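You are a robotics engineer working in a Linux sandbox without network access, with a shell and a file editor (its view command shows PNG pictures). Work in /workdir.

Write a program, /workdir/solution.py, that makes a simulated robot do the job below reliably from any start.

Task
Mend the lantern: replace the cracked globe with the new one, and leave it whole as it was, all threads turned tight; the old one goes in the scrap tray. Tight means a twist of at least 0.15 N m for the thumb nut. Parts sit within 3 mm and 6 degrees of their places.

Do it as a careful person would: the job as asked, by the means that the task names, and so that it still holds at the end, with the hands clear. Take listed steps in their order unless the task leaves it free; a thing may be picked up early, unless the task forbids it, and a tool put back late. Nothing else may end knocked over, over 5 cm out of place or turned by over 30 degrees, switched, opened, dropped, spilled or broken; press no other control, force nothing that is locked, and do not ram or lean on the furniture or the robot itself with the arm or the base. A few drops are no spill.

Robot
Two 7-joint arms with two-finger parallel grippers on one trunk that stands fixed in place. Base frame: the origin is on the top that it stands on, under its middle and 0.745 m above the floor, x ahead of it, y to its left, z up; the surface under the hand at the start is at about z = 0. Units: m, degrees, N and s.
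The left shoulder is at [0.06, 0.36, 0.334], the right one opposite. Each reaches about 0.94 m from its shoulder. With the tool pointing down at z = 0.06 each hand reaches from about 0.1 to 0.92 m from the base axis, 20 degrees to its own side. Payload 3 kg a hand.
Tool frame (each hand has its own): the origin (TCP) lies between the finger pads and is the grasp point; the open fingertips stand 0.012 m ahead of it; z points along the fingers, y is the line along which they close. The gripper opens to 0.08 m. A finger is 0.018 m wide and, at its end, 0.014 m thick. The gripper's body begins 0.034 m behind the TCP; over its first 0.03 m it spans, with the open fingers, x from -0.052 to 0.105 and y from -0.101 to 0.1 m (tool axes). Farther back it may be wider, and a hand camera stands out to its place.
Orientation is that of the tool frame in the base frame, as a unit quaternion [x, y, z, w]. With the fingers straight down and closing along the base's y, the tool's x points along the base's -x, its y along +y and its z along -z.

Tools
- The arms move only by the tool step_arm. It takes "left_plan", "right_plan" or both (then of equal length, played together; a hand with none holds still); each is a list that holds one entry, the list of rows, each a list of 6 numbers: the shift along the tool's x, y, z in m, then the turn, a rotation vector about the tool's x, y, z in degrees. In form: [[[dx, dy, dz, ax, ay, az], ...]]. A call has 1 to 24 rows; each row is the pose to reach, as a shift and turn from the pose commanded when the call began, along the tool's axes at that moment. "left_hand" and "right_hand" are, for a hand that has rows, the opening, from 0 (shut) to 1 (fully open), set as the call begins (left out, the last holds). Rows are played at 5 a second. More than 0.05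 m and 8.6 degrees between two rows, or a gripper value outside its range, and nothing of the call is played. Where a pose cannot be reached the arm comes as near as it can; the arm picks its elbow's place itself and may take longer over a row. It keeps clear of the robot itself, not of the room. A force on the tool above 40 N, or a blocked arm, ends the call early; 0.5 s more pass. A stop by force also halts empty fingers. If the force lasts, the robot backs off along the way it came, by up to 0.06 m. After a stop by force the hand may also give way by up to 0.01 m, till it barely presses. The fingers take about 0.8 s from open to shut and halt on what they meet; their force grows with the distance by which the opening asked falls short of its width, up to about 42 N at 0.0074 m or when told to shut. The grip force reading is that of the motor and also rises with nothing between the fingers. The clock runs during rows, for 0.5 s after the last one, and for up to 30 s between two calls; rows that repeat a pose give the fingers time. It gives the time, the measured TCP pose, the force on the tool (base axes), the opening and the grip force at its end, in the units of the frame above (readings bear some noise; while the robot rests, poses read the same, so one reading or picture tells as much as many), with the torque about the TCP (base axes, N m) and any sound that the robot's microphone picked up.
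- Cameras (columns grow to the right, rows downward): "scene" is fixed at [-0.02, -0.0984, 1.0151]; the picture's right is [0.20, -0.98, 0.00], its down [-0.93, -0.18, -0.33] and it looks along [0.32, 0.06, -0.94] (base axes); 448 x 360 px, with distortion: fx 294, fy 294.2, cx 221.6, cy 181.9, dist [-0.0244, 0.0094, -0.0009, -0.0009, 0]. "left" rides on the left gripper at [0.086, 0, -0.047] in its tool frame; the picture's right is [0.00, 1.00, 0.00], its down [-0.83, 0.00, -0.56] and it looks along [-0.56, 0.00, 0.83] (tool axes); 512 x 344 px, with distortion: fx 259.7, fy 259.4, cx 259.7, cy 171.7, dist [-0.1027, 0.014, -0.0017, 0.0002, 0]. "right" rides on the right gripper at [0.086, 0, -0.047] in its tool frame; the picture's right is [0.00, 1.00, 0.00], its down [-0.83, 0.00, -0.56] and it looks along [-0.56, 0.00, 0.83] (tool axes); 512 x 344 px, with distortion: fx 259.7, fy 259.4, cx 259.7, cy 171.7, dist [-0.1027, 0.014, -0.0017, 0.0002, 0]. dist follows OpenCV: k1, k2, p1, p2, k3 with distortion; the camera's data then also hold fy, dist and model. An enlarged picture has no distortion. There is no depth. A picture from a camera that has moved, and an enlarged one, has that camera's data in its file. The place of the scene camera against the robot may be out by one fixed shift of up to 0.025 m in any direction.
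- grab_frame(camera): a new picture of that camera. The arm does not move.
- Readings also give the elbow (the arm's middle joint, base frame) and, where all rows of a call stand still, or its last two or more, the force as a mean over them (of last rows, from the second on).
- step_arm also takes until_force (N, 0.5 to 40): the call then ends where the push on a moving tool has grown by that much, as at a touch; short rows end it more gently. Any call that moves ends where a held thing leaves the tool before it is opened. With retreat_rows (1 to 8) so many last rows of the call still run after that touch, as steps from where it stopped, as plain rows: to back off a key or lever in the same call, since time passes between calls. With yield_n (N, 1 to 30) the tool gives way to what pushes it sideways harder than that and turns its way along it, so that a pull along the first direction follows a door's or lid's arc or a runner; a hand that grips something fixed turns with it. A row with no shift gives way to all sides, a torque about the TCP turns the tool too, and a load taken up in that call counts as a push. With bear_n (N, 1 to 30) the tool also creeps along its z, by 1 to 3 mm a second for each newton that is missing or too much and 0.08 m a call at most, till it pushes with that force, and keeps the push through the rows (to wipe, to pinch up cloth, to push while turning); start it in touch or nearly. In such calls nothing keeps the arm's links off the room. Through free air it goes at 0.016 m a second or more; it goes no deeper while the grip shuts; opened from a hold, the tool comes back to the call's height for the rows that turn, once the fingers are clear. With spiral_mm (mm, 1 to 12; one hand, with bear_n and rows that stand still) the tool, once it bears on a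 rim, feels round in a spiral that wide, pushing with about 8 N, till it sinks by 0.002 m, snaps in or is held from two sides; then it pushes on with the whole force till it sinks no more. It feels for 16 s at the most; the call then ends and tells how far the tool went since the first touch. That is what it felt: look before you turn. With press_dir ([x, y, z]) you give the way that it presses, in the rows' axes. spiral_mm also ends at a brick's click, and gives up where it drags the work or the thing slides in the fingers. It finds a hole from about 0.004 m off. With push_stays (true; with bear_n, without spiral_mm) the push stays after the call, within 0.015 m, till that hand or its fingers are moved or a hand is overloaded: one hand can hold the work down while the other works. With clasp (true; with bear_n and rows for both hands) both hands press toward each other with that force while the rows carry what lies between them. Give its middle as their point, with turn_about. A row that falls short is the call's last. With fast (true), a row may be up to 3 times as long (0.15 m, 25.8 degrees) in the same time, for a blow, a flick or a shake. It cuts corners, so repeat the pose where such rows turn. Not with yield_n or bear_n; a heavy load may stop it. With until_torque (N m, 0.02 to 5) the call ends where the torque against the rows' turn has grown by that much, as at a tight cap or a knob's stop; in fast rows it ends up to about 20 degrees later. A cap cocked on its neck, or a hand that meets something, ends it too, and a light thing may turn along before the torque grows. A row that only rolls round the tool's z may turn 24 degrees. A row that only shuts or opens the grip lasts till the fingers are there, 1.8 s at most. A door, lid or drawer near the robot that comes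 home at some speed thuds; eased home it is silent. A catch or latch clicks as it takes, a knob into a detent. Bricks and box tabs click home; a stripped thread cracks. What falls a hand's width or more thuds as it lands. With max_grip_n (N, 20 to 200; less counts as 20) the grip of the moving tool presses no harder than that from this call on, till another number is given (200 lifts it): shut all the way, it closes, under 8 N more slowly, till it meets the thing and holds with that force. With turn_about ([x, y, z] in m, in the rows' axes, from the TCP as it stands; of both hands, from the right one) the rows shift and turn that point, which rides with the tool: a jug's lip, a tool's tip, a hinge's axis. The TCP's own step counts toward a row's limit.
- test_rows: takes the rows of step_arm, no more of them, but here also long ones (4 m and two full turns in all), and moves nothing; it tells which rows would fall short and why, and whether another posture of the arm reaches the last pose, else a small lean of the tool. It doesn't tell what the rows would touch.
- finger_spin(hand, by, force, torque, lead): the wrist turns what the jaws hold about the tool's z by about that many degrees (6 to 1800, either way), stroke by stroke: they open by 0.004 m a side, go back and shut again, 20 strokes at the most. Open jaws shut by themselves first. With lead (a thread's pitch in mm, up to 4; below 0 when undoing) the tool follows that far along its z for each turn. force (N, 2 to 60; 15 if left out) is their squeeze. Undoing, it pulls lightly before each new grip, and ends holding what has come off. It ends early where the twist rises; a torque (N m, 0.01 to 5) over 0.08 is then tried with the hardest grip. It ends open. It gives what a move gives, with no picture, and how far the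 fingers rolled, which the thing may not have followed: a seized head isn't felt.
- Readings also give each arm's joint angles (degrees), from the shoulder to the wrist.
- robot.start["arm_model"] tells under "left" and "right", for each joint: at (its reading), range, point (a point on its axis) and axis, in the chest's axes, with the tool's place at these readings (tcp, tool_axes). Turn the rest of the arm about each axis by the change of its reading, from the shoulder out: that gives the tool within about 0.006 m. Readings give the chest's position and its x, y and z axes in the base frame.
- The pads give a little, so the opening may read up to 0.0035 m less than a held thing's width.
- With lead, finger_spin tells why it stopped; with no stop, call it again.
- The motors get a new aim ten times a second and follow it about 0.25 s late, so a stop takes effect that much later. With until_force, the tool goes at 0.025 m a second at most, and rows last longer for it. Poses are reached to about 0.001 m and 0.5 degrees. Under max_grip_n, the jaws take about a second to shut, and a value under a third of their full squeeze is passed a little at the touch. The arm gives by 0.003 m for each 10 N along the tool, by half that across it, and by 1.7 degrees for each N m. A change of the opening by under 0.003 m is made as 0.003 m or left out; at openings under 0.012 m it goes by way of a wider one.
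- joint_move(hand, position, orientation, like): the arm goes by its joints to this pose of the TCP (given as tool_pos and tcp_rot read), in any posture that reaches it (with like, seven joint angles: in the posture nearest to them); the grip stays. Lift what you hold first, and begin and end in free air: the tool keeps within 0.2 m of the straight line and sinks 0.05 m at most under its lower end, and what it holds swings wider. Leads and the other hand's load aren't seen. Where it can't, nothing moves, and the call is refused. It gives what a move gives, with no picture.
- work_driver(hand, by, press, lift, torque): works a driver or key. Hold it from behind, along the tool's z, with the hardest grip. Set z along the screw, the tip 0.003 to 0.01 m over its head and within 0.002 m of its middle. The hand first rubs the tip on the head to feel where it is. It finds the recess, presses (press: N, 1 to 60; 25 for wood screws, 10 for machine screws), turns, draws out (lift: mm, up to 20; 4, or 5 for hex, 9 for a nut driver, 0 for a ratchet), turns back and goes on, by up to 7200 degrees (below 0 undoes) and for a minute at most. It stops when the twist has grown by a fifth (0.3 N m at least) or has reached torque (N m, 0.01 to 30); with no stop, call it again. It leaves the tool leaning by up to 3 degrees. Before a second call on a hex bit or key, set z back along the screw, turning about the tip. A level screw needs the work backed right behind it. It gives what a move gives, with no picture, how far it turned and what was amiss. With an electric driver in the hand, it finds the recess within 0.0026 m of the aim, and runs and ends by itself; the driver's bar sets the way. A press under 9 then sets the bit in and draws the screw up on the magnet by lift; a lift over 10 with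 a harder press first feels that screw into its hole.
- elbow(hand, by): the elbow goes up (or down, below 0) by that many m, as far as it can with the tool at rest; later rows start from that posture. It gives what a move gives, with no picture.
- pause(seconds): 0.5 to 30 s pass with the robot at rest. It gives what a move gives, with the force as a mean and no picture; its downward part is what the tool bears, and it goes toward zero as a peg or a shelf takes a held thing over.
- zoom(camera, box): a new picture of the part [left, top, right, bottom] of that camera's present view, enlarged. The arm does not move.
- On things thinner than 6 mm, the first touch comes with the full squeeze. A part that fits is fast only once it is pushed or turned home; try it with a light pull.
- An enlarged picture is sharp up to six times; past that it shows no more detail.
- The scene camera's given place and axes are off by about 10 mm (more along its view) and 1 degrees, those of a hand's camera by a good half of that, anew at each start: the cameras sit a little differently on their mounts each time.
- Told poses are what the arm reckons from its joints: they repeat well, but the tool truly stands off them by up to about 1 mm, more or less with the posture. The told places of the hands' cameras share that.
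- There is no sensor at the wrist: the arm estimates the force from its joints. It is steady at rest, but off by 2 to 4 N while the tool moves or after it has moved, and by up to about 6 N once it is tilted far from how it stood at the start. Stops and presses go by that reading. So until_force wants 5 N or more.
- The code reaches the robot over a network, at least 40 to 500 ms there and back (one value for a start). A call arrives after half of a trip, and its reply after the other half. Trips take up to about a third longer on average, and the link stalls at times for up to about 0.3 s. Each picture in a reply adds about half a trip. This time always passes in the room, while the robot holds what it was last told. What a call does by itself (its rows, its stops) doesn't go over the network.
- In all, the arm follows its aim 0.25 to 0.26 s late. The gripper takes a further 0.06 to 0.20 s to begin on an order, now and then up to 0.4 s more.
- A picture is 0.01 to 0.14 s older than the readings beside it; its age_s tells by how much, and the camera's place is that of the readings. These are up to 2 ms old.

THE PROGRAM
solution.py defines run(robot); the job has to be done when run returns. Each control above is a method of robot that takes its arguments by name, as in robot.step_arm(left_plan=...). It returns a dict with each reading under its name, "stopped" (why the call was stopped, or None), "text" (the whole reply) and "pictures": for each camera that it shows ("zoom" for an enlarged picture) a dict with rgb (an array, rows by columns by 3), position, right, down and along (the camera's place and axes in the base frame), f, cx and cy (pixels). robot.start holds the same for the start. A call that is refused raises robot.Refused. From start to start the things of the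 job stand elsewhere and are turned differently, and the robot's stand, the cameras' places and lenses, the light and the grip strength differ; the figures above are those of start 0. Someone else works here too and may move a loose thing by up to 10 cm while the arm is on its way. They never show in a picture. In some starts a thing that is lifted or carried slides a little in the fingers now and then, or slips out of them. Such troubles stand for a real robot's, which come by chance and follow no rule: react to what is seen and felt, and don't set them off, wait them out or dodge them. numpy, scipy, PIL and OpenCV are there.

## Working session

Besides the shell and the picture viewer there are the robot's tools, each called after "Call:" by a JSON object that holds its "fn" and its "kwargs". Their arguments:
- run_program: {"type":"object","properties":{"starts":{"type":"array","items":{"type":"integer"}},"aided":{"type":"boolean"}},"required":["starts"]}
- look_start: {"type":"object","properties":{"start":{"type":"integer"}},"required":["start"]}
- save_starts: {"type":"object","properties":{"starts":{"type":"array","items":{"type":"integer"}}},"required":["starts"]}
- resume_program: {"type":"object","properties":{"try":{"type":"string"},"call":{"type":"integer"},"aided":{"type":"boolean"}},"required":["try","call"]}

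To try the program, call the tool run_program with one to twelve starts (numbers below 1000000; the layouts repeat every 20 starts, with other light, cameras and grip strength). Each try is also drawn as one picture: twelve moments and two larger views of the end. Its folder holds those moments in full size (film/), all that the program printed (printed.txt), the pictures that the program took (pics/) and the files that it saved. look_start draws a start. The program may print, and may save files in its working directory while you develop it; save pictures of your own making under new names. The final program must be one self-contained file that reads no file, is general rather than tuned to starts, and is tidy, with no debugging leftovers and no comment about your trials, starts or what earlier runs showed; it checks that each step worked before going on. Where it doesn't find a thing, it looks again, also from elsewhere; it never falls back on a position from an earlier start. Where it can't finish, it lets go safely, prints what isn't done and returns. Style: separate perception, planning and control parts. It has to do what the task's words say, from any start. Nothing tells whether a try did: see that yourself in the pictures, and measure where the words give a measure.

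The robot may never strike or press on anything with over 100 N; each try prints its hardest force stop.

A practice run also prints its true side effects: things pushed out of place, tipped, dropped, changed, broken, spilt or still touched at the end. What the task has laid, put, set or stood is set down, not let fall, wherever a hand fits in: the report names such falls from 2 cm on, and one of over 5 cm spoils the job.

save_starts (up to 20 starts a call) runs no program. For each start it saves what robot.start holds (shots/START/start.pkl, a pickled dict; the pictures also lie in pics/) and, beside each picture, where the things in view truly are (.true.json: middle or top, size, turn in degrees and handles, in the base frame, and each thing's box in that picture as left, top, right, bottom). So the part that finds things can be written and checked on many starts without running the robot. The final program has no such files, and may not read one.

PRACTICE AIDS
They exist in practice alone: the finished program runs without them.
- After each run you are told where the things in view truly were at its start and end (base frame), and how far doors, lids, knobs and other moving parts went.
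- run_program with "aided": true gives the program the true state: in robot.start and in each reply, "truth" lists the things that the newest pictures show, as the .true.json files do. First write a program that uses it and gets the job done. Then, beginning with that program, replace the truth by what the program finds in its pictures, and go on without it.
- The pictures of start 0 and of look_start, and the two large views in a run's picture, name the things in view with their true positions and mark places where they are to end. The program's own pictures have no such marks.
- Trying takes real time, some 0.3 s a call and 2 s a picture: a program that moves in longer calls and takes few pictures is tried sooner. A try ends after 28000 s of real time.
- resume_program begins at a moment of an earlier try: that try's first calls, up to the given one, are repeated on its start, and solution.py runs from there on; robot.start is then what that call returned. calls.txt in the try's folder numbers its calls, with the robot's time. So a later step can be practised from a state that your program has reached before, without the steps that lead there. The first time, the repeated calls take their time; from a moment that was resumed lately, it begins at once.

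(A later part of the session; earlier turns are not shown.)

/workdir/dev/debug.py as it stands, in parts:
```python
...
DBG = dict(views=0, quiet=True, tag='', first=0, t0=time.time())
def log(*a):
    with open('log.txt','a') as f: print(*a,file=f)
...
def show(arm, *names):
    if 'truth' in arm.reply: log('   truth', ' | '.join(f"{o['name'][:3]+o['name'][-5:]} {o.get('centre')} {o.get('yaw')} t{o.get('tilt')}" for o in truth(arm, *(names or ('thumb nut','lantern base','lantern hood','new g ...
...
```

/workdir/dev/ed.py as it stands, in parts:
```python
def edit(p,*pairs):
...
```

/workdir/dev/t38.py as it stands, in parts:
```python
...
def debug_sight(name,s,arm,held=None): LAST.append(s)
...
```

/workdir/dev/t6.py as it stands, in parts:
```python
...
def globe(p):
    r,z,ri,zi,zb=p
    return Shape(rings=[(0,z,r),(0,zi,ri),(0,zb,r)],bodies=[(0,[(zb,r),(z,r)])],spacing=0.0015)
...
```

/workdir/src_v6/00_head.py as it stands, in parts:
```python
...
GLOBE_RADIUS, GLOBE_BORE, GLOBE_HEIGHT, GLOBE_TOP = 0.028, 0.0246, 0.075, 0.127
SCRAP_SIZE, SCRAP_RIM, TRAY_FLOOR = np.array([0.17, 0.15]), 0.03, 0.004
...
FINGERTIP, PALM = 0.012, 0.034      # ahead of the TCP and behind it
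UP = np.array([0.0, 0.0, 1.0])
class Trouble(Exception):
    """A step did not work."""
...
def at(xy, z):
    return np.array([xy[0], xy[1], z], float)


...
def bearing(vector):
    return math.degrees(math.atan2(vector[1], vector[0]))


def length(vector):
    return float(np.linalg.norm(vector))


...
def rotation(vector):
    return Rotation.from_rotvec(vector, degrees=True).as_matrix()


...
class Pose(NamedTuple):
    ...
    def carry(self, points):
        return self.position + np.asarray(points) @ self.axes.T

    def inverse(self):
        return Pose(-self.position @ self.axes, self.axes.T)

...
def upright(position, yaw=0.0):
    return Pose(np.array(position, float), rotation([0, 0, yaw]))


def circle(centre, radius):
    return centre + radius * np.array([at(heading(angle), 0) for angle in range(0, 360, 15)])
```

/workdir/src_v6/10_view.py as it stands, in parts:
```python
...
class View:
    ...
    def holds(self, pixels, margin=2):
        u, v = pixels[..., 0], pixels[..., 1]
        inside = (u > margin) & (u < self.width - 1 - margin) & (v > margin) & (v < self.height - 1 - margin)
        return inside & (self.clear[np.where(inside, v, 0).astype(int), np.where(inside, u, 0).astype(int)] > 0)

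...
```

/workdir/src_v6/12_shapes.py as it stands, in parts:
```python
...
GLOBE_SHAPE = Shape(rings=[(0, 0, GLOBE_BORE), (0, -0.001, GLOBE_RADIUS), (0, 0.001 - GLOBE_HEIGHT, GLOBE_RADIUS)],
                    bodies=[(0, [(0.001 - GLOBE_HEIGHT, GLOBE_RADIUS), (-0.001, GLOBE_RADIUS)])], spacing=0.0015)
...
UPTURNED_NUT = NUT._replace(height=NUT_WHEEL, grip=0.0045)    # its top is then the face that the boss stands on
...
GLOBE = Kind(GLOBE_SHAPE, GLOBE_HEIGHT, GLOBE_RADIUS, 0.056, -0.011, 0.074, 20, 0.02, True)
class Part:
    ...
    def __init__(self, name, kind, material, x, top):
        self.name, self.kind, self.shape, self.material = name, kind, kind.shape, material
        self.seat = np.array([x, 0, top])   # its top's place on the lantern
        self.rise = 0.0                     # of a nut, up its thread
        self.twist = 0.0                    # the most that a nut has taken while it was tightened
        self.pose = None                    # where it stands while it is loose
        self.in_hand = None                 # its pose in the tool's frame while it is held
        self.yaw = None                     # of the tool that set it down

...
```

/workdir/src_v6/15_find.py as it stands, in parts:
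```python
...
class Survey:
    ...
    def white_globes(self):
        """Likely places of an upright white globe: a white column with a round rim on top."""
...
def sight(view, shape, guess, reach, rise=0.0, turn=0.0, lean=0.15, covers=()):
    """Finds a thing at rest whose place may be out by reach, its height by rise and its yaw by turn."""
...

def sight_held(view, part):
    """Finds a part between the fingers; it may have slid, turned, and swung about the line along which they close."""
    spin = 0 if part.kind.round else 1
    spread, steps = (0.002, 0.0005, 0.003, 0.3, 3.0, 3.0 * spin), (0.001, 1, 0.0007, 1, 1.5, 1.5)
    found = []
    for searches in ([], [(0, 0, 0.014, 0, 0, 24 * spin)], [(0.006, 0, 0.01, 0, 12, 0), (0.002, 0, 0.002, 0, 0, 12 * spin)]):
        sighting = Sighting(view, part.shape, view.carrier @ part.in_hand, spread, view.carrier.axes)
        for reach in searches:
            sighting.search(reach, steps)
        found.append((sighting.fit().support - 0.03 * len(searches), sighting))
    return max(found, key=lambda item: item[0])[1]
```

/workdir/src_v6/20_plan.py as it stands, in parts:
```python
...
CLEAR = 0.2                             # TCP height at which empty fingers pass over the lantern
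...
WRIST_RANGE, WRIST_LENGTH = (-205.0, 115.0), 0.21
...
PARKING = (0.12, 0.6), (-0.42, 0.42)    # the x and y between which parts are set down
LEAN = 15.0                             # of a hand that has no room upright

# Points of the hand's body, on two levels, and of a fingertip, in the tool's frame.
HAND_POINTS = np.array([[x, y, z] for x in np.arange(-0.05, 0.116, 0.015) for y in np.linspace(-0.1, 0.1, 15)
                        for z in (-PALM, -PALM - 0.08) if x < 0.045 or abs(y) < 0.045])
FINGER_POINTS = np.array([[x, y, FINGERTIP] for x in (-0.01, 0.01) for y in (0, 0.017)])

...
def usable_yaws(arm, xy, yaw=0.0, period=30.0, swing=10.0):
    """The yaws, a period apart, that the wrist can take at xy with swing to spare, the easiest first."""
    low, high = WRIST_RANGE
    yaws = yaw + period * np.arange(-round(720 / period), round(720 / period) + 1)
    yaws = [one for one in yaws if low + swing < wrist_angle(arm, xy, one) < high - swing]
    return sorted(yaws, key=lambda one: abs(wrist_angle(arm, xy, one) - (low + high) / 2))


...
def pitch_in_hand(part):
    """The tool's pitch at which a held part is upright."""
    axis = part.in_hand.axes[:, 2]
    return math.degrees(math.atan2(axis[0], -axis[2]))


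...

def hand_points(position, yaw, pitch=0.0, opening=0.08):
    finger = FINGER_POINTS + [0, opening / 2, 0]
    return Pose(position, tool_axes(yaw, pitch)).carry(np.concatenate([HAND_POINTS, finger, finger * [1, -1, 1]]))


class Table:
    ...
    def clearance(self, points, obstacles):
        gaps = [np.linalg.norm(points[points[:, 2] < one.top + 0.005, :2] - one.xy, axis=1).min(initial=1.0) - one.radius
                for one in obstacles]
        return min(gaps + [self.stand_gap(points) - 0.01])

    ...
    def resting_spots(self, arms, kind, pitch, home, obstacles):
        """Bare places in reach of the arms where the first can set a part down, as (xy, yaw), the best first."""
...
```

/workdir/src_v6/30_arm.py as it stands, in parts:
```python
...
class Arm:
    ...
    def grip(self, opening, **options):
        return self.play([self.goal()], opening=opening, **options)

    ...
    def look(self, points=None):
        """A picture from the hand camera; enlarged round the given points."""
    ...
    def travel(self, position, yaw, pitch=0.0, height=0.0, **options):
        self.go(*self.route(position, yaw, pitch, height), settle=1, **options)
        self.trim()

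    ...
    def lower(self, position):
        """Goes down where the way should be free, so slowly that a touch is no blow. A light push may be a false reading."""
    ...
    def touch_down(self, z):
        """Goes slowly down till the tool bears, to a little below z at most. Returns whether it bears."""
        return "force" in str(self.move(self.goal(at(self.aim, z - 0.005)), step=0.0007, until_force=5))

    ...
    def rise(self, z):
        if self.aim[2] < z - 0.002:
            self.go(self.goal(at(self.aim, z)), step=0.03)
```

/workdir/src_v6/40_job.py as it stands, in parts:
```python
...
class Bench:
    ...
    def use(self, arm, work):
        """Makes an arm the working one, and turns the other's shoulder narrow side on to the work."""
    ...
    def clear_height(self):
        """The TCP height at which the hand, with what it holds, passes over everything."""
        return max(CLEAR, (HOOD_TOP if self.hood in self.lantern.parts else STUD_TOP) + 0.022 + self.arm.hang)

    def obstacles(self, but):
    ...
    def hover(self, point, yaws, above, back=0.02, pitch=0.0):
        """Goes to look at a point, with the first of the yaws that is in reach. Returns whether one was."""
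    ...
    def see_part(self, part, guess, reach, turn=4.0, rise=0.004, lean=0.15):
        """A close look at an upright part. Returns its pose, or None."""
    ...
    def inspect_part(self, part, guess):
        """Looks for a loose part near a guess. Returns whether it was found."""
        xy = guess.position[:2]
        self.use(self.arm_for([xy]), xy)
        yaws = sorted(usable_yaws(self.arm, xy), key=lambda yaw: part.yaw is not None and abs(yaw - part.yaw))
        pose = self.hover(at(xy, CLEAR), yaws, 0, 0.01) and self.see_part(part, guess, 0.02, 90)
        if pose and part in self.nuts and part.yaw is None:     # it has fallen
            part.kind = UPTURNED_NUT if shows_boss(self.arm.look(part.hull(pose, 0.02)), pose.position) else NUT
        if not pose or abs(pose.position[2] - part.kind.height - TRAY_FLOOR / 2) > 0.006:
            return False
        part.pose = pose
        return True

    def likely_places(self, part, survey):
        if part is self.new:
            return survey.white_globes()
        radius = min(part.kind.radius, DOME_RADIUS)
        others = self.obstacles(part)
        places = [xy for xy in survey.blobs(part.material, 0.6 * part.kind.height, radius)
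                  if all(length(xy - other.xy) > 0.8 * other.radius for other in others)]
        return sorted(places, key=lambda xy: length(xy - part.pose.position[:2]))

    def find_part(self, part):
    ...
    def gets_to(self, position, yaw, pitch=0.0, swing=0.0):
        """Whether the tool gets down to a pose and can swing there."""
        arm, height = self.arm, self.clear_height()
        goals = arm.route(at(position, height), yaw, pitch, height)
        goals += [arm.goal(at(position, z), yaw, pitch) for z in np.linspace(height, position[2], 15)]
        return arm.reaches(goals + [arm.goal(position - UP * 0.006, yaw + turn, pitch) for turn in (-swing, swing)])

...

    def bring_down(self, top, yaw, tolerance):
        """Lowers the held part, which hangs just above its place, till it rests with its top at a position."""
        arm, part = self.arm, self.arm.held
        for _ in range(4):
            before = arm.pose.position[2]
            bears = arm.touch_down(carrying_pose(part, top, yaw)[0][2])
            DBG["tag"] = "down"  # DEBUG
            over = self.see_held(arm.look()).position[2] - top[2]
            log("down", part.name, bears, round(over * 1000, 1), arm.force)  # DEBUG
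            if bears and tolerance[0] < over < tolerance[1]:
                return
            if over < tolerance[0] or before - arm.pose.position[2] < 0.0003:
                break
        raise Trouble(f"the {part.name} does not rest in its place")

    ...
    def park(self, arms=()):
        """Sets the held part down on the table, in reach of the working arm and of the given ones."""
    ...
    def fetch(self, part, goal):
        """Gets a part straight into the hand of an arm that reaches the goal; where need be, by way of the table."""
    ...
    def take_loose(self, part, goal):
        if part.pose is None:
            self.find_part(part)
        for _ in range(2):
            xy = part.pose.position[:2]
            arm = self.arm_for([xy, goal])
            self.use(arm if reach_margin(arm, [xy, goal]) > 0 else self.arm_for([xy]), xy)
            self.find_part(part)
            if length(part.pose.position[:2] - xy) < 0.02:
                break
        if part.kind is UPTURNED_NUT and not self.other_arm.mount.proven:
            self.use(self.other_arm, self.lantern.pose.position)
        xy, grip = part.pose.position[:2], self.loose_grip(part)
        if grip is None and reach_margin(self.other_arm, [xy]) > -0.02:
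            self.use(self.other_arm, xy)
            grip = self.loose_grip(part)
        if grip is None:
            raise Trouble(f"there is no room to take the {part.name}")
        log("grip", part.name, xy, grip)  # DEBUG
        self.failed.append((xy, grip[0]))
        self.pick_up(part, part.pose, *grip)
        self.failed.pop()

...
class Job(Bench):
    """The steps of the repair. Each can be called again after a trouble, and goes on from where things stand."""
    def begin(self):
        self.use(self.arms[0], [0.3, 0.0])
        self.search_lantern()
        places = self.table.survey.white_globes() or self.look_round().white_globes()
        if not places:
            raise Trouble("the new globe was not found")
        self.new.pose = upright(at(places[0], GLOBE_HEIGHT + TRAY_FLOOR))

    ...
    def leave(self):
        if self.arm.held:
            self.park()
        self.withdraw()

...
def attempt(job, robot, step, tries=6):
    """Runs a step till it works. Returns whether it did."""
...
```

View /workdir/runs/039_start308/film.png

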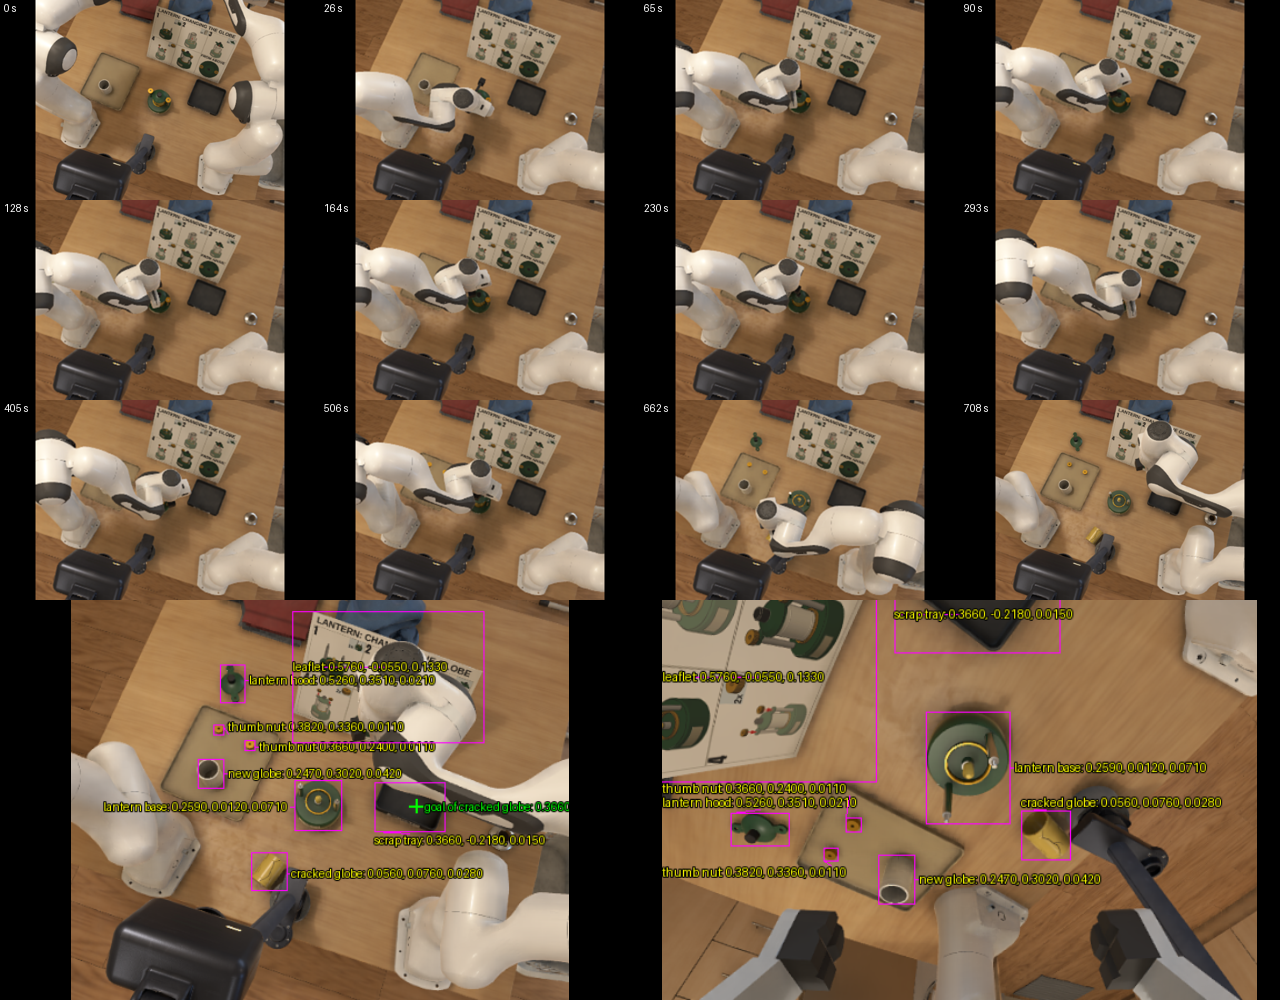

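```bash
cd /workdir && python3 - <<'E'
from dev.ed import edit
edit('src/12_shapes.py',
("""        self.in_hand = None                 # its pose""","""        self.lying = None                   # the pose of a globe that has fallen on its side
        self.in_hand = None                 # its pose"""))
edit('src/15_find.py',
("""def sight_held(view, part):""",'''def sight_lying(view, xy):
    """Finds a globe that lies on its side near xy, whichever way it points."""
    end = Pose(np.array([GLOBE_HEIGHT / 2, 0, 0]), rotation([0, 90, 0]))
    guesses = [upright(at(xy, GLOBE_RADIUS + TRAY_FLOOR / 2), yaw) @ end for yaw in range(0, 180, 20)]
    return max((sight(view, GLOBE_SHAPE, guess, 0.025, 0.004, 10, 2.0) for guess in guesses), key=lambda sighting: sighting.support)


def sight_held(view, part):'''))
edit('src/20_plan.py',
("""# Points of the hand's body, on two levels, and of a fingertip, in the tool's frame.
HAND_POINTS = np.array([[x, y, z] for x in np.arange(-0.05, 0.116, 0.015) for y in np.linspace(-0.1, 0.1, 15)
                        for z in (-PALM, -PALM - 0.08) if x < 0.045 or abs(y) < 0.045])
""","""# Points of the hand's body, on two levels, of the wrist and of a fingertip, in the tool's frame.
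HAND_POINTS = np.array([[x, y, z] for x in np.arange(-0.05, 0.116, 0.015) for y in np.linspace(-0.1, 0.1, 15)
                        for z in (-PALM, -PALM - 0.08) if x < 0.045 or abs(y) < 0.045])
WRIST_POINTS = np.concatenate([circle(-UP * back, 0.06) for back in (0.16, WRIST_LENGTH, 0.28)])
"""),
("np.concatenate([HAND_POINTS, finger,","np.concatenate([HAND_POINTS, WRIST_POINTS, finger,"),
("""def hand_points(""",'''def lying_grips(arm, pose):
    """Ways to take a lying globe by either end, as (pose with that end for its top, TCP position, yaw)."""
    ends = pose, pose @ Pose(-UP * GLOBE_HEIGHT, rotation([180, 0, 0]))
    return [(end, end.carry(UP * GLOBE.grip) + UP * 0.003, yaw) for end in ends
            for yaw in usable_yaws(arm, end.position, bearing(-end.axes[:, 2]), 360)]


def hand_points('''),
("""LEAN = 15.0                             # of a hand that has no room upright
""","""LEAN = 15.0                             # of a hand that has no room upright
LYING_PITCH = -25.0                     # of a hand that takes a lying globe; a quarter turn further, the globe stands
"""))
edit('src/40_job.py',
("""        if not pose or abs(pose.position[2] - part.kind.height - TRAY_FLOOR / 2) > 0.006:
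            return False
        part.pose = pose
        return True
""",'''        if pose and abs(pose.position[2] - part.kind.height - TRAY_FLOOR / 2) < 0.006:
            part.pose, part.lying = pose, None
            return True
        return there and part.kind is GLOBE and self.see_lying(part, xy)

    def see_lying(self, globe, xy):
        """A close look for a globe that lies on its side. Returns whether it was found."""
        DBG["tag"] = "lying"  # DEBUG
        found = sight_lying(self.arm.look(circle(at(xy, GLOBE_RADIUS), GLOBE_HEIGHT)), xy)
        debug_sight("lying", found, self.arm); log(found.distinct, found.pose.carry(-UP * GLOBE_HEIGHT / 2), bearing(found.pose.axes[:, 2])); show(self.arm, globe.name)  # DEBUG
        if found.support < 0.68 or not found.distinct:
            return False
        globe.pose, globe.lying = upright(found.pose.carry(-UP * GLOBE_HEIGHT / 2) + UP * GLOBE_RADIUS), found.pose
        return True
'''),
("""        pose = self.hover(at(xy, CLEAR), yaws, 0, 0.01) and self.see_part(part, guess, 0.02, 90)
""","""        if not self.hover(at(xy, CLEAR), yaws, 0, 0.01):
            return False
        pose = self.see_part(part, guess, 0.02, 90)
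"""),
("return there and part.kind","return part.kind"),
("""        if part is self.new:
            return survey.white_globes()
""",""),
("""        return sorted(places, key=lambda xy: length(xy - part.pose.position[:2]))
""","""        return (survey.white_globes() if part is self.new else []) + sorted(places, key=lambda xy: length(xy - part.pose.position[:2]))
"""),
("""        if part.kind is UPTURNED_NUT and not""","""        if part.lying:
            return self.pick_up_lying(part)
        if part.kind is UPTURNED_NUT and not"""),
("""    def bring_down(self""",'''    def pick_up_lying(self, globe):
        """Takes a lying globe near one end, so that the hand clears the table when it stands the globe up."""
        for arm in (self.arm, self.other_arm):
            self.use(arm, globe.pose.position)
            for end, position, yaw in lying_grips(arm, globe.lying):
                room = self.table.clearance(hand_points(position, yaw, LYING_PITCH), self.obstacles(globe))
                log("lying grip", arm.name, position, yaw, room)  # DEBUG
                if room > 0.004 and self.gets_to(position, yaw, LYING_PITCH):
                    arm.travel(at(position, CLEAR), yaw, LYING_PITCH, CLEAR, opening=0.08)
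                    arm.lower(position)
                    globe.in_hand = arm.pose.inverse() @ end
                    arm.grip(0.0, max_grip_n=GLOBE.squeeze)
                    if not arm.holds(globe):
                        raise Trouble(f"the fingers missed the {globe.name}")
                    arm.held, globe.pose, globe.lying = globe, None, None
                    return arm.rise(self.clear_height())
        raise Trouble(f"there is no room to take the {globe.name}")

    def bring_down(self'''))
E
cat > dev/e16.py <<'E'

def run(robot):
    """Topples the new globe on purpose, then lets fetch recover it."""
    job=Job(robot); rng=np.random.default_rng(int(abs(robot.start['left_tool_pos'][0])*1e4))
    job.begin(); g=job.new
    for n in range(2):
        if not attempt(job,robot,lambda: job.fetch(g,job.lantern.pose.position),4): break
        arm=job.arm; log('HELD',n,arm.reply['clock'],pitch_in_hand(g)); show(arm,'new globe')
        home=job.lantern.pose.position[:2]
        spots=job.table.resting_spots([arm],GLOBE,0.0,home,job.obstacles(g))
        for k in rng.permutation(min(len(spots),40)):
            xy,yaw=spots[k]; yaw+=rng.uniform(-15,15); pos=at(xy,0.095)
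            if job.table.clearance(hand_points(pos,yaw,50),job.obstacles(g))>0.01 and job.gets_to(pos,yaw,50): break
        arm.travel(at(pos,job.clear_height()),yaw,50,job.clear_height()); arm.lower(pos); arm.touch_down(0.06)
        arm.held=None; arm.grip(0.08); arm.rise(0.24); arm.travel(arm.aim,arm.yaw,0)
        robot.pause(seconds=3); arm.reply=robot.pause(seconds=0.5); log('DROPPED',xy); show(arm,'new globe')
        g.pose,g.yaw=upright(at(xy,GLOBE_HEIGHT)),None
    if attempt(job,robot,lambda: job.fetch(g,job.lantern.pose.position),4): log('HELD end',job.arm.reply['clock']); job.park()
    show(job.arm,'new globe'); job.leave()
E
./build.sh dev/e16.py
```

```text
built
```

Call:
{"fn": "run_program", "kwargs": {"starts": [2,8,12], "aided": true}}

```text
start 2: the program ran to its end; ended at 390 s after 185 calls; force stops 0; side effects: none; picture: runs/047_start2/film.png
truly, at the start (base frame, m): lantern base middle [0.382, 0.002, 0.071], turned -80.0 degrees; new globe middle [0.211, 0.204, 0.042], turned 73.0 degrees; lantern hood middle [0.382, 0.002, 0.143], turned -80.0 degrees; thumb nut middle [0.373, 0.049, 0.139], turned -80.0 degrees; thumb nut middle [0.39, -0.045, 0.139], turned -80.0 degrees; cracked globe middle [0.382, 0.002, 0.09], turned -80.0 degrees; scrap tray top [0.328, -0.2, 0.004], turned -75.0 degrees; scrap tray middle [0.328, -0.2, 0.015], turned -75.0 degrees; leaflet middle [0.575, 0.03, 0.133], turned -90.0 degrees; small tier middle [0.33, -0.47, 0.013], turned -93.0 degrees; folded red shorts middle [0.846, 0.357, 0.024], turned 91.0 degrees; folded grey shorts middle [0.853, 0.371, 0.008], turned 89.0 degrees
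truly, at the end (base frame, m): lantern base middle [0.382, 0.002, 0.071], turned -80.0 degrees; new globe middle [0.391, -0.383, 0.028], turned -72.0 degrees; lantern hood middle [0.382, 0.002, 0.143], turned -80.0 degrees; thumb nut middle [0.373, 0.049, 0.139], turned -80.0 degrees; thumb nut middle [0.39, -0.045, 0.139], turned -80.0 degrees; cracked globe middle [0.382, 0.002, 0.09], turned -80.0 degrees; scrap tray top [0.328, -0.2, 0.004], turned -75.0 degrees; leaflet middle [0.575, 0.03, 0.133], turned -90.0 degrees; parts tray middle [0.303, 0.265, 0.008], turned -86.0 degrees
Trouble: there is no room to take the new globe
Trouble: there is no room to take the new globe
Trouble: there is no room to take the new globe
Trouble: there is no room to take the new globe
Trouble: there is no room to take the new globe
Trouble: there is no room to take the new globe
Trouble: there is no room to take the new globe
Trouble: there is no room to take the new globe

start 8: the program crashed; ended at 208 s after 118 calls; force stops 0; side effects: lantern globe is still touched; picture: runs/047_start8/film.png
truly, at the start (base frame, m): lantern base middle [0.261, 0.012, 0.071], turned -100.0 degrees; new globe middle [0.247, 0.302, 0.042], turned -169.0 degrees; lantern hood middle [0.261, 0.012, 0.143], turned -100.0 degrees; thumb nut middle [0.27, 0.059, 0.139], turned -100.0 degrees; thumb nut middle [0.253, -0.035, 0.139], turned -100.0 degrees; cracked globe middle [0.261, 0.012, 0.09], turned -100.0 degrees; scrap tray top [0.366, -0.218, 0.004], turned -95.0 degrees; leaflet middle [0.576, -0.055, 0.133], turned -94.0 degrees; scrap tray middle [0.366, -0.218, 0.015], turned -95.0 degrees; parts tray middle [0.297, 0.299, 0.008], turned -95.0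 degrees
truly, at the end (base frame, m): lantern base middle [0.261, 0.012, 0.071], turned -100.0 degrees; new globe middle [0.378, 0.225, 0.231], turned -144.0 degrees; lantern hood middle [0.261, 0.012, 0.143], turned -100.0 degrees; thumb nut middle [0.27, 0.059, 0.139], turned -100.0 degrees; thumb nut middle [0.253, -0.035, 0.139], turned -100.0 degrees; cracked globe middle [0.261, 0.012, 0.09], turned -100.0 degrees; scrap tray top [0.366, -0.218, 0.004], turned -95.0 degrees; parts tray middle [0.297, 0.299, 0.008], turned -95.0 degrees; leaflet middle [0.576, -0.055, 0.133], turned -94.0 degrees
Traceback (most recent call last):
  File "solution.py", line 1906, in run
    arm.travel(at(pos,job.clear_height()),yaw,50,job.clear_height()); arm.lower(pos); arm.touch_down(0.06)
    ~~~~~~~~~~^^^^^^^^^^^^^^^^^^^^^^^^^^^^^^^^^^^^^^^^^^^^^^^^^^^^^^
  File "solution.py", line 1013, in travel
    self.go(*self.route(position, yaw, pitch, height), settle=1, **options)
    ~~~~~~~^^^^^^^^^^^^^^^^^^^^^^^^^^^^^^^^^^^^^^^^^^^^^^^^^^^^^^^^^^^^^^^^
  File "solution.py", line 987, in go
    raise Trouble(f"the {self.name} arm was stopped: {stop}")
<run_path>.Trouble: the right arm was stopped: right hand out of reach, approached as far as the arm can

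start 12: the program ran to its end; ended at 486 s after 224 calls; force stops 0; side effects: none; picture: runs/047_start12/film.png
truly, at the start (base frame, m): lantern base middle [0.192, -0.103, 0.071], turned -117.0 degrees; new globe middle [0.219, 0.186, 0.042], turned 137.0 degrees; lantern hood middle [0.192, -0.103, 0.143], turned -117.0 degrees; thumb nut middle [0.214, -0.061, 0.139], turned -117.0 degrees; thumb nut middle [0.17, -0.146, 0.139], turned -117.0 degrees; cracked globe middle [0.192, -0.103, 0.09], turned -117.0 degrees; scrap tray top [0.3, -0.311, 0.004], turned -117.0 degrees; leaflet middle [0.538, -0.159, 0.133], turned -88.0 degrees; scrap tray middle [0.3, -0.311, 0.015], turned -117.0 degrees; small tier middle [0.28, -0.57, 0.013], turned -93.0 degrees
truly, at the end (base frame, m): lantern base middle [0.192, -0.103, 0.071], turned -117.0 degrees; new globe middle [0.494, 0.271, 0.038], turned -8.0 degrees; lantern hood middle [0.192, -0.103, 0.143], turned -117.0 degrees; thumb nut middle [0.214, -0.061, 0.139], turned -117.0 degrees; thumb nut middle [0.17, -0.146, 0.139], turned -117.0 degrees; cracked globe middle [0.192, -0.103, 0.09], turned -117.0 degrees; scrap tray top [0.3, -0.311, 0.004], turned -117.0 degrees; small tier middle [0.28, -0.57, 0.013], turned -93.0 degrees; parts tray middle [0.275, 0.187, 0.008], turned -88.0 degrees; leaflet middle [0.538, -0.159, 0.133], turned -88.0 degrees
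Trouble: the new globe slipped out of the fingers
```

```bash
cd /workdir; for s in 2 8 12; do echo == $s; grep -v "as much as\|^pull\|calibrate\|scores" runs/047_start$s/log.txt | cut -c1-210 | awk '!s[$0]++' | head -64; done
```

```text
== 2
  #5 [19] lantern? sup 0.93 [378.9   4.    2.7] yaw -79.7 tilt 0.1 
  #10 [47] lantern? sup 0.92 [379.7   1.7   2.7] yaw -79.5 tilt 0.5 
  #14 [63] new globe sup 0.90 [210.8 204.5  79.4] yaw 0.0 tilt 0.1 
grip new globe [0.2108 0.2045] (np.float64(120.0), 0.0)
  #15 [74] new globe sup 0.90 [211.1 204.2  79.3] yaw 0.0 tilt 0.1 
HELD 0 89.4 -0.05729833883802934
   truth newglobe [0.211, 0.204, 0.222] 73.0 t0
DROPPED [ 0.398 -0.384]
   truth newglobe [0.391, -0.383, 0.028] -72.0 t90
  #16 [137] new globe sup 0.24 [ 390.  -382.8   75.7] yaw 0.0 tilt 0.1 
  #17 [137] lying sup 0.91 [ 426.8 -371.4   29.2] yaw 134.7 tilt 90.7 
True [ 0.3911 -0.3828  0.0296] 17.620481269438834
lying grip right [ 0.3659 -0.3908  0.0329] 17.62048126943884 0.050979843201270046
   test [  0.3659  -0.3908   0.0269  17.6205 -25.    ] right hand would fall short: row 2, 3, 4, 5, 6, 7, 8, 9, 10, 11, 12, 13, 14 (row 2: joint 4 at its end (1 is at the shoulder); short by 0.009 m and 6.0 deg
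lying grip left [ 0.4164 -0.3748  0.0323] -162.3795187305612 0.0522513848056342
   test [   0.4164   -0.3748    0.0263 -162.3795  -25.    ] left hand would fall short: row 2, 3, 4, 5, 6, 7, 8, 9, 10, 11, 12, 13, 14, 15, 16, 17, 18, 19 (row 2: the arm is stretched; short by 0.031 m and 7.0 
lying grip left [ 0.3659 -0.3908  0.0329] 17.62048126943884 0.050979843201270046
   test [  0.3659  -0.3908   0.0269  17.6205 -25.    ] left hand would fall short: row 12, 13, 14, 15, 16, 17, 18, 19 (row 12: the arm is stretched; short by 0.012 m and 0.0 degrees; no clear posture reaches th
TROUBLE there is no room to take the new globe 154.5 
   truth lan base [0.382, 0.002, 0.071] -80.0 t0 | newglobe [0.391, -0.383, 0.028] -72.0 t90 | lan hood [0.382, 0.002, 0.143] -80.0 t0 | thub nut [0.373, 0.049, 0.139] -80.0 t0 | thub nut [0.39, -0.045, 0.139] 
  #18 [170] new globe sup 0.24 [ 400.6 -381.1   61.4] yaw 0.0 tilt 0.0 
  #19 [170] lying sup 0.92 [ 426.5 -371.2   28.8] yaw 166.0 tilt 90.5 
True [ 0.3908 -0.3825  0.0292] 17.656594062157563
lying grip right [ 0.3655 -0.3906  0.0324] 17.656594062157566 0.05068169791739117
   test [  0.3655  -0.3906   0.0264  17.6566 -25.    ] right hand would fall short: row 2, 3, 4, 5, 6, 7, 8, 9, 10, 11, 12, 13, 14, 15, 16, 17, 18, 19 (row 2: the arm would meet the robot's body; short by 0.013
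lying grip left [ 0.416  -0.3745  0.0319] -162.34340593784245 0.050641087752324586
   test [   0.416    -0.3745    0.0259 -162.3434  -25.    ] left hand would fall short: row 2, 3, 4, 5, 6, 7, 8, 9, 10, 11, 12, 13, 14, 15, 16, 17, 18, 19 (row 2: the arm is stretched; short by 0.029 m and 6.0 
lying grip left [ 0.3655 -0.3906  0.0324] 17.656594062157566 0.05068169791739117
   test [  0.3655  -0.3906   0.0264  17.6566 -25.    ] left hand would fall short: row 14, 15, 16, 17, 18, 19 (row 14: the arm is stretched; short by 0.012 m and 0.0 degrees; no clear posture reaches the last p
TROUBLE there is no room to take the new globe 187.1 
  #20 [202] new globe sup 0.28 [ 390.6 -382.6   57.5] yaw -0.0 tilt 0.1 
  #21 [202] lying sup 0.93 [ 426.5 -371.2   29.2] yaw -88.8 tilt 90.5 
True [ 0.3908 -0.3825  0.0295] 17.577189990978447
lying grip right [ 0.3655 -0.3905  0.0328] 17.57718999097845 0.050638429685523435
   test [  0.3655  -0.3905   0.0268  17.5772 -25.    ] right hand would fall short: row 2, 3, 4, 5, 6, 7, 8, 9, 10, 11, 12, 13, 14, 15, 16, 17, 18, 19 (row 2: the arm would meet the robot's body; short by 0.013
lying grip left [ 0.416  -0.3745  0.0323] -162.42281000902156 0.05189025013281661
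   test [   0.416    -0.3745    0.0263 -162.4228  -25.    ] left hand would fall short: row 2, 3, 4, 5, 6, 7, 8, 9, 10, 11, 12, 13, 14, 15, 16, 17, 18, 19 (row 2: the arm is stretched; short by 0.03 m and 6.0 d
lying grip left [ 0.3655 -0.3905  0.0328] 17.57718999097845 0.050638429685523435
   test [  0.3655  -0.3905   0.0268  17.5772 -25.    ] left hand would fall short: row 14, 15, 16, 17, 18, 19 (row 14: the arm is stretched; short by 0.012 m and 0.0 degrees; no clear posture reaches the last p
TROUBLE there is no room to take the new globe 220.0 
  #22 [236] new globe sup 0.26 [ 406.9 -377.9   50.4] yaw 0.0 tilt 0.1 
  #23 [236] lying sup 0.95 [ 426.6 -371.5   29.4] yaw -86.6 tilt 90.6 
True [ 0.3908 -0.3828  0.0298] 17.576485916623582
lying grip right [ 0.3656 -0.3908  0.0331] 17.57648591662359 0.05093197834022046
   test [  0.3656  -0.3908   0.0271  17.5765 -25.    ] right hand would fall short: row 2, 3, 4, 5, 6, 7, 8, 9, 10, 11, 12, 13, 14, 15, 16, 17, 18, 19 (row 2: the arm would meet the robot's body; short by 0.013
lying grip left [ 0.4161 -0.3748  0.0325] -162.4235140833764 0.052174396482165285
   test [   0.4161   -0.3748    0.0265 -162.4235  -25.    ] left hand would fall short: row 2, 3, 4, 5, 6, 7, 8, 9, 10, 11, 12, 13, 14, 15, 16, 17, 18, 19 (row 2: the arm is stretched; short by 0.03 m and 6.0 d
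lying grip left [ 0.3656 -0.3908  0.0331] 17.57648591662359 0.05093197834022046
   test [  0.3656  -0.3908   0.0271  17.5765 -25.    ] left hand would fall short: row 14, 15, 16, 17, 18, 19 (row 14: the arm is stretched; short by 0.012 m and 0.0 degrees; no clear posture reaches the last p
TROUBLE there is no room to take the new globe 253.3 
  #24 [269] new globe sup 0.26 [ 390.6 -382.8   58.2] yaw -0.0 tilt 0.1 
  #25 [269] lying sup 0.90 [ 426.5 -371.2   29.1] yaw -147.7 tilt 90.6 
True [ 0.3908 -0.3826  0.0295] 17.66722233207208
lying grip right [ 0.3655 -0.3906  0.0328] 17.667222332072086 0.05068833360529928
   test [  0.3655  -0.3906   0.0268  17.6672 -25.    ] right hand would fall short: row 2, 3, 4, 5, 6, 7, 8, 9, 10, 11, 12, 13, 14, 15, 16, 17, 18, 19 (row 2: the arm would meet the robot's body; short by 0.013
lying grip left [ 0.416  -0.3745  0.0322] -162.33277766792793 0.05188674320029466
   test [   0.416    -0.3745    0.0262 -162.3328  -25.    ] left hand would fall short: row 2, 3, 4, 5, 6, 7, 8, 9, 10, 11, 12, 13, 14, 15, 16, 17, 18, 19 (row 2: the arm is stretched; short by 0.032 m and 7.0 
lying grip left [ 0.3655 -0.3906  0.0328] 17.667222332072086 0.05068833360529928
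   test [  0.3655  -0.3906   0.0268  17.6672 -25.    ] left hand would fall short: row 2, 3, 11, 12, 13, 14, 15, 16, 17, 18, 19 (row 2: the arm is stretched; short by 0.005 m and 0.0 degrees; no clear posture r
TROUBLE there is no room to take the new globe 286.5 
  #26 [302] new globe sup 0.28 [ 390.8 -382.7   57.7] yaw 0.0 tilt 0.0 
  #27 [302] lying sup 0.89 [ 426.8 -371.    29.2] yaw -112.7 tilt 90.5 
True [ 0.391  -0.3824  0.0295] 17.62725883997656
lying grip right [ 0.3658 -0.3904  0.0328] 17.627258839976562 0.050581329795312845
== 8
  #5 [16] lantern? sup 0.89 [262.9   5.  -14.8] yaw 79.8 tilt 0.3 
  #10 [42] lantern? sup 0.75 [258.4  11.3   4.7] yaw 79.7 tilt 0.1 
  #14 [56] new globe sup 0.81 [247.2 301.9  79. ] yaw 0.0 tilt 0.2 
grip new globe [0.2472 0.3019] (np.float64(120.0), 0.0)
  #15 [66] new globe sup 0.87 [247.3 301.9  79. ] yaw 0.0 tilt 0.2 
HELD 0 78.3 -0.271208541355147
   truth newglobe [0.248, 0.303, 0.222] -169.0 t0
   test [  0.35     0.352    0.089  134.3666  50.    ] right hand would fall short: row 2, 3, 4, 5, 6, 7, 8, 9, 10, 11, 12, 13, 14, 15, 16, 17, 18, 19 (row 2: the arm is stretched; short by 0.048 m and 21.0 deg
   test [  0.35     0.32     0.089  129.1596  50.    ] right hand would fall short: row 2, 3, 4, 5, 6, 7, 8, 9, 10, 11, 12, 13, 14, 15, 16, 17, 18, 19 (row 2: the arm is stretched; short by 0.035 m and 16.0 deg
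   test [  0.334   0.256   0.089 121.18   50.   ] right hand would fall short: row 2, 3, 4, 5, 6, 7, 8, 9, 10, 11, 12, 13, 14, 15, 16, 17, 18, 19 (row 2: the arm would meet the other arm; short by 0.005 m and 3
   test [  0.35     0.256    0.089  106.4283  50.    ] right hand would fall short: row 2, 3, 4, 5, 6, 7, 8, 9, 10, 11, 12, 13, 14, 15, 16, 17, 18, 19 (row 2: the arm is stretched; short by 0.024 m and 10.0 deg
   test [  0.366    0.288    0.089  109.7769  50.    ] right hand would fall short: row 2, 3, 4, 5, 6, 7, 8, 9, 10, 11, 12, 13, 14, 15, 16, 17, 18, 19 (row 2: the arm is stretched; short by 0.04 m and 18.0 degr
   test [  0.318    0.256    0.089  119.4955  50.    ] right hand would fall short: row 2, 3, 4, 5, 6, 7, 8, 9, 10, 11, 12, 13, 14, 15, 16, 17, 18, 19 (row 2: the arm would meet the other arm; short by 0.009 m 
   test [  0.366    0.256    0.089  115.9265  50.    ] right hand would fall short: row 2, 3, 4, 5, 6, 7, 8, 9, 10, 11, 12, 13, 14, 15, 16, 17, 18, 19 (row 2: the arm is stretched; short by 0.012 m and 5.0 degr
   test [  0.334    0.288    0.089  130.2939  50.    ] right hand would fall short: row 2, 3, 4, 5, 6, 7, 8, 9, 10, 11, 12, 13, 14, 15, 16, 17, 18, 19 (row 2: the arm would meet the other arm; short by 0.019 m 
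DROPPED [0.334 0.24 ]
   truth newglobe [0.343, 0.243, 0.032] -137.0 t90
  #16 [118] new globe sup 0.34 [344.1 242.1  82.9] yaw -0.0 tilt 0.0 
  #17 [118] lying sup 0.87 [317.6 270.1  33. ] yaw 20.7 tilt 90.7 
True [0.3432 0.2427 0.0334] 133.0809990016145
lying grip right [0.3613 0.2233 0.0367] 133.0809990016145 0.010396078054371137
  #18 [150] held new globe sup 0.99 [ 410.7 -399.9  269.2] yaw 151.6 tilt 1.1 in hand [12.2 -0.3 -0.7] pitch 65.2 gap 0.0555
spot [ 0.414 -0.4  ] -30.0 None
  #19 [173] held new globe sup 0.99 [ 413.7 -399.7   75.3] yaw 151.8 tilt 0.6 in hand [12.2 -0.4 -0.6] pitch 65.6 gap 0.0555
down new globe True 0.3 [-3.8 -1.9  4.9]
  #20 [176] new globe sup 0.96 [ 414.3 -399.9   75.3] yaw 151.8 tilt 0.0 
  #21 [180] new globe sup 0.88 [ 414.3 -399.8   75.2] yaw 151.8 tilt 0.1 
grip new globe [ 0.4143 -0.3998] (np.float64(-30.0), 0.0)
  #22 [190] new globe sup 0.88 [ 414.  -399.8   75. ] yaw 151.8 tilt 0.2 
HELD 1 202.1 0.11066919042746749
   truth newglobe [0.414, -0.4, 0.222] 64.0 t180
  ~[207.8] r [0.3669 0.2412 0.2476] yaw 127 err [  0.9 -14.8  -0.9] F [1.8, -3.0, -2.5] Tz 0.22 gap 0.0559 q7 -61.2 right hand out of reach, approached as far as the arm can {'right hand out of reach, approache
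== 12
  #5 [18] lantern? sup 0.92 [ 196.2 -101.7    2. ] yaw 62.7 tilt 0.4 
  #10 [47] lantern? sup 0.75 [ 184.4 -103.6   -1.1] yaw 62.1 tilt 0.4 
  #14 [64] new globe sup 0.87 [217.7 186.5  79. ] yaw 0.0 tilt 0.1 
grip new globe [0.2177 0.1865] (np.float64(120.0), 0.0)
  #15 [74] new globe sup 0.87 [218.2 186.2  79.2] yaw 0.0 tilt 0.2 
  #16 [94] held new globe sup 0.85 [494.3 271.7 258.6] yaw -29.9 tilt 0.4 in hand [  0.1   0.  -11.1] pitch 0.3 gap 0.0559
spot [0.494 0.272] 90.0 1.0
  #17 [117] held new globe sup 0.90 [494.1 272.8  75.1] yaw -29.9 tilt 0.1 in hand [  0.2   0.1 -11.2] pitch 0.4 gap 0.0559
down new globe True 0.1 [-0.2 -0.1  3.4]
  #18 [120] new globe sup 0.91 [493.9 273.   75. ] yaw -29.9 tilt 0.2 
  #19 [136] new globe sup 0.77 [494.2 273.1  75.3] yaw -29.9 tilt 0.1 
grip new globe [0.4942 0.2731] (np.float64(90.0), 0.0)
  #20 [147] new globe sup 0.89 [494.6 272.5  75.3] yaw -29.9 tilt 0.1 
HELD 0 158.7 0.08115519724835574
   truth newglobe [0.495, 0.273, 0.223] 107.0 t0
DROPPED [0.51  0.288]
   truth newglobe [0.515, 0.307, 0.028] -134.0 t90
  #21 [204] new globe sup 0.16 [519.6 301.6  66. ] yaw -0.0 tilt 0.0 
  #22 [204] lying sup 0.79 [486.9 333.4  30.6] yaw 64.6 tilt 89.2 
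True [0.5138 0.3074 0.03  ] 135.99941085509738
lying grip left [0.4948 0.3258 0.0334] -44.00058914490261 0.1682133552795637
  #23 [237] held new globe sup 0.99 [475.7 321.1 268.1] yaw 147.7 tilt 2.0 in hand [11.8 -0.3  0.8] pitch 66.2 gap 0.0548
spot [0.478 0.32 ] -30.0 None
  #24 [261] held new globe sup 0.98 [478.  320.   76.1] yaw 147.7 tilt 0.3 in hand [11.9 -0.3  0.8] pitch 66.5 gap 0.0548
down new globe True 1.1 [-2.3  0.3 -1. ]
  #25 [264] new globe sup 1.00 [477.2 320.4  75.4] yaw 147.7 tilt 0.0 
  #26 [268] new globe sup 0.86 [477.3 321.1  75.2] yaw 147.7 tilt 0.2 
grip new globe [0.4773 0.3211] (np.float64(-30.0), 0.0)
  #27 [279] new globe sup 0.89 [476.7 321.   75.3] yaw 147.7 tilt 0.2 
HELD 1 291.6 -0.14058119070373828
   truth newglobe [0.477, 0.321, 0.223] 161.0 t179
DROPPED [0.462 0.352]
   truth newglobe [0.463, 0.354, 0.028] -163.0 t90
  #28 [334] new globe sup 0.20 [462.2 356.2  76.4] yaw -0.0 tilt 0.1 
  #29 [334] lying sup 0.73 [451.7 390.8  29.4] yaw 76.5 tilt 89.4 
True [0.4625 0.3549 0.029 ] 106.72951962878496
lying grip left [0.4549 0.3803 0.0323] -73.27048037121506 0.2733513719747974
  #30 [369] held new globe sup 0.94 [477.2 320.9 269.5] yaw 149.2 tilt 1.3 in hand [12.1 -0.3 -0.1] pitch 65.8 gap 0.0551
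  #31 [393] held new globe sup 0.96 [478.4 318.9  76. ] yaw 149.9 tilt 0.3 in hand [12.1 -0.3 -0.2] pitch 65.7 gap 0.0551
down new globe True 1.0 [-1.6 -0.1 -1. ]
  #32 [396] new globe sup 0.99 [477.7 319.2  75.7] yaw 149.9 tilt 0.0 
  #33 [400] new globe sup 0.84 [477.8 319.6  75.3] yaw 149.9 tilt 0.2 
grip new globe [0.4778 0.3196] (np.float64(-30.0), 0.0)
  #34 [411] new globe sup 0.88 [477.5 319.6  75.2] yaw 149.9 tilt 0.2 
  ~[423.6] l [0.4773 0.3195 0.2194] yaw -30 err [ -0.3  -0.2 -29.2] F [-1.4, -1.0, -0.1] Tz -0.07 gap 0.0375 q7 -29.7 stopped in row 5 (left hand): the held thing left the tool; the commanded pose is now the me
TROUBLE the new globe slipped out of the fingers 423.6 
   truth lan base [0.192, -0.103, 0.071] -117.0 t0 | newglobe [0.479, 0.322, 0.038] -39.0 t0 | lan hood [0.192, -0.103, 0.143] -117.0 t0 | thub nut [0.214, -0.061, 0.139] -117.0 t0 | thub nut [0.17, -0.146, 0.1
  #35 [428] new globe sup 0.88 [478.2 321.9  75.3] yaw 0.0 tilt 0.1 
grip new globe [0.4782 0.3219] (np.float64(-90.0), 0.0)
  #36 [439] new globe sup 0.89 [478.  322.2  75.1] yaw 0.0 tilt 0.1 
HELD end 453.6
  #37 [456] held new globe sup 0.85 [494.4 272.9 260.1] yaw 30.0 tilt 0.6 in hand [  0.9  -0.3 -10.7] pitch 0.3 gap 0.0556
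spot [0.494 0.272] -60.0 1.0
  #38 [478] held new globe sup 0.88 [493.1 271.5  75.8] yaw 30.3 tilt 0.2 in hand [  1.1  -0.3 -10.9] pitch 0.6 gap 0.0556
down new globe True 0.8 [-1.3  0.2  0.7]
  #39 [482] new globe sup 0.88 [493.7 271.1  75.2] yaw 30.3 tilt 0.2 
   truth newglobe [0.494, 0.271, 0.038] -8.0 t0
```

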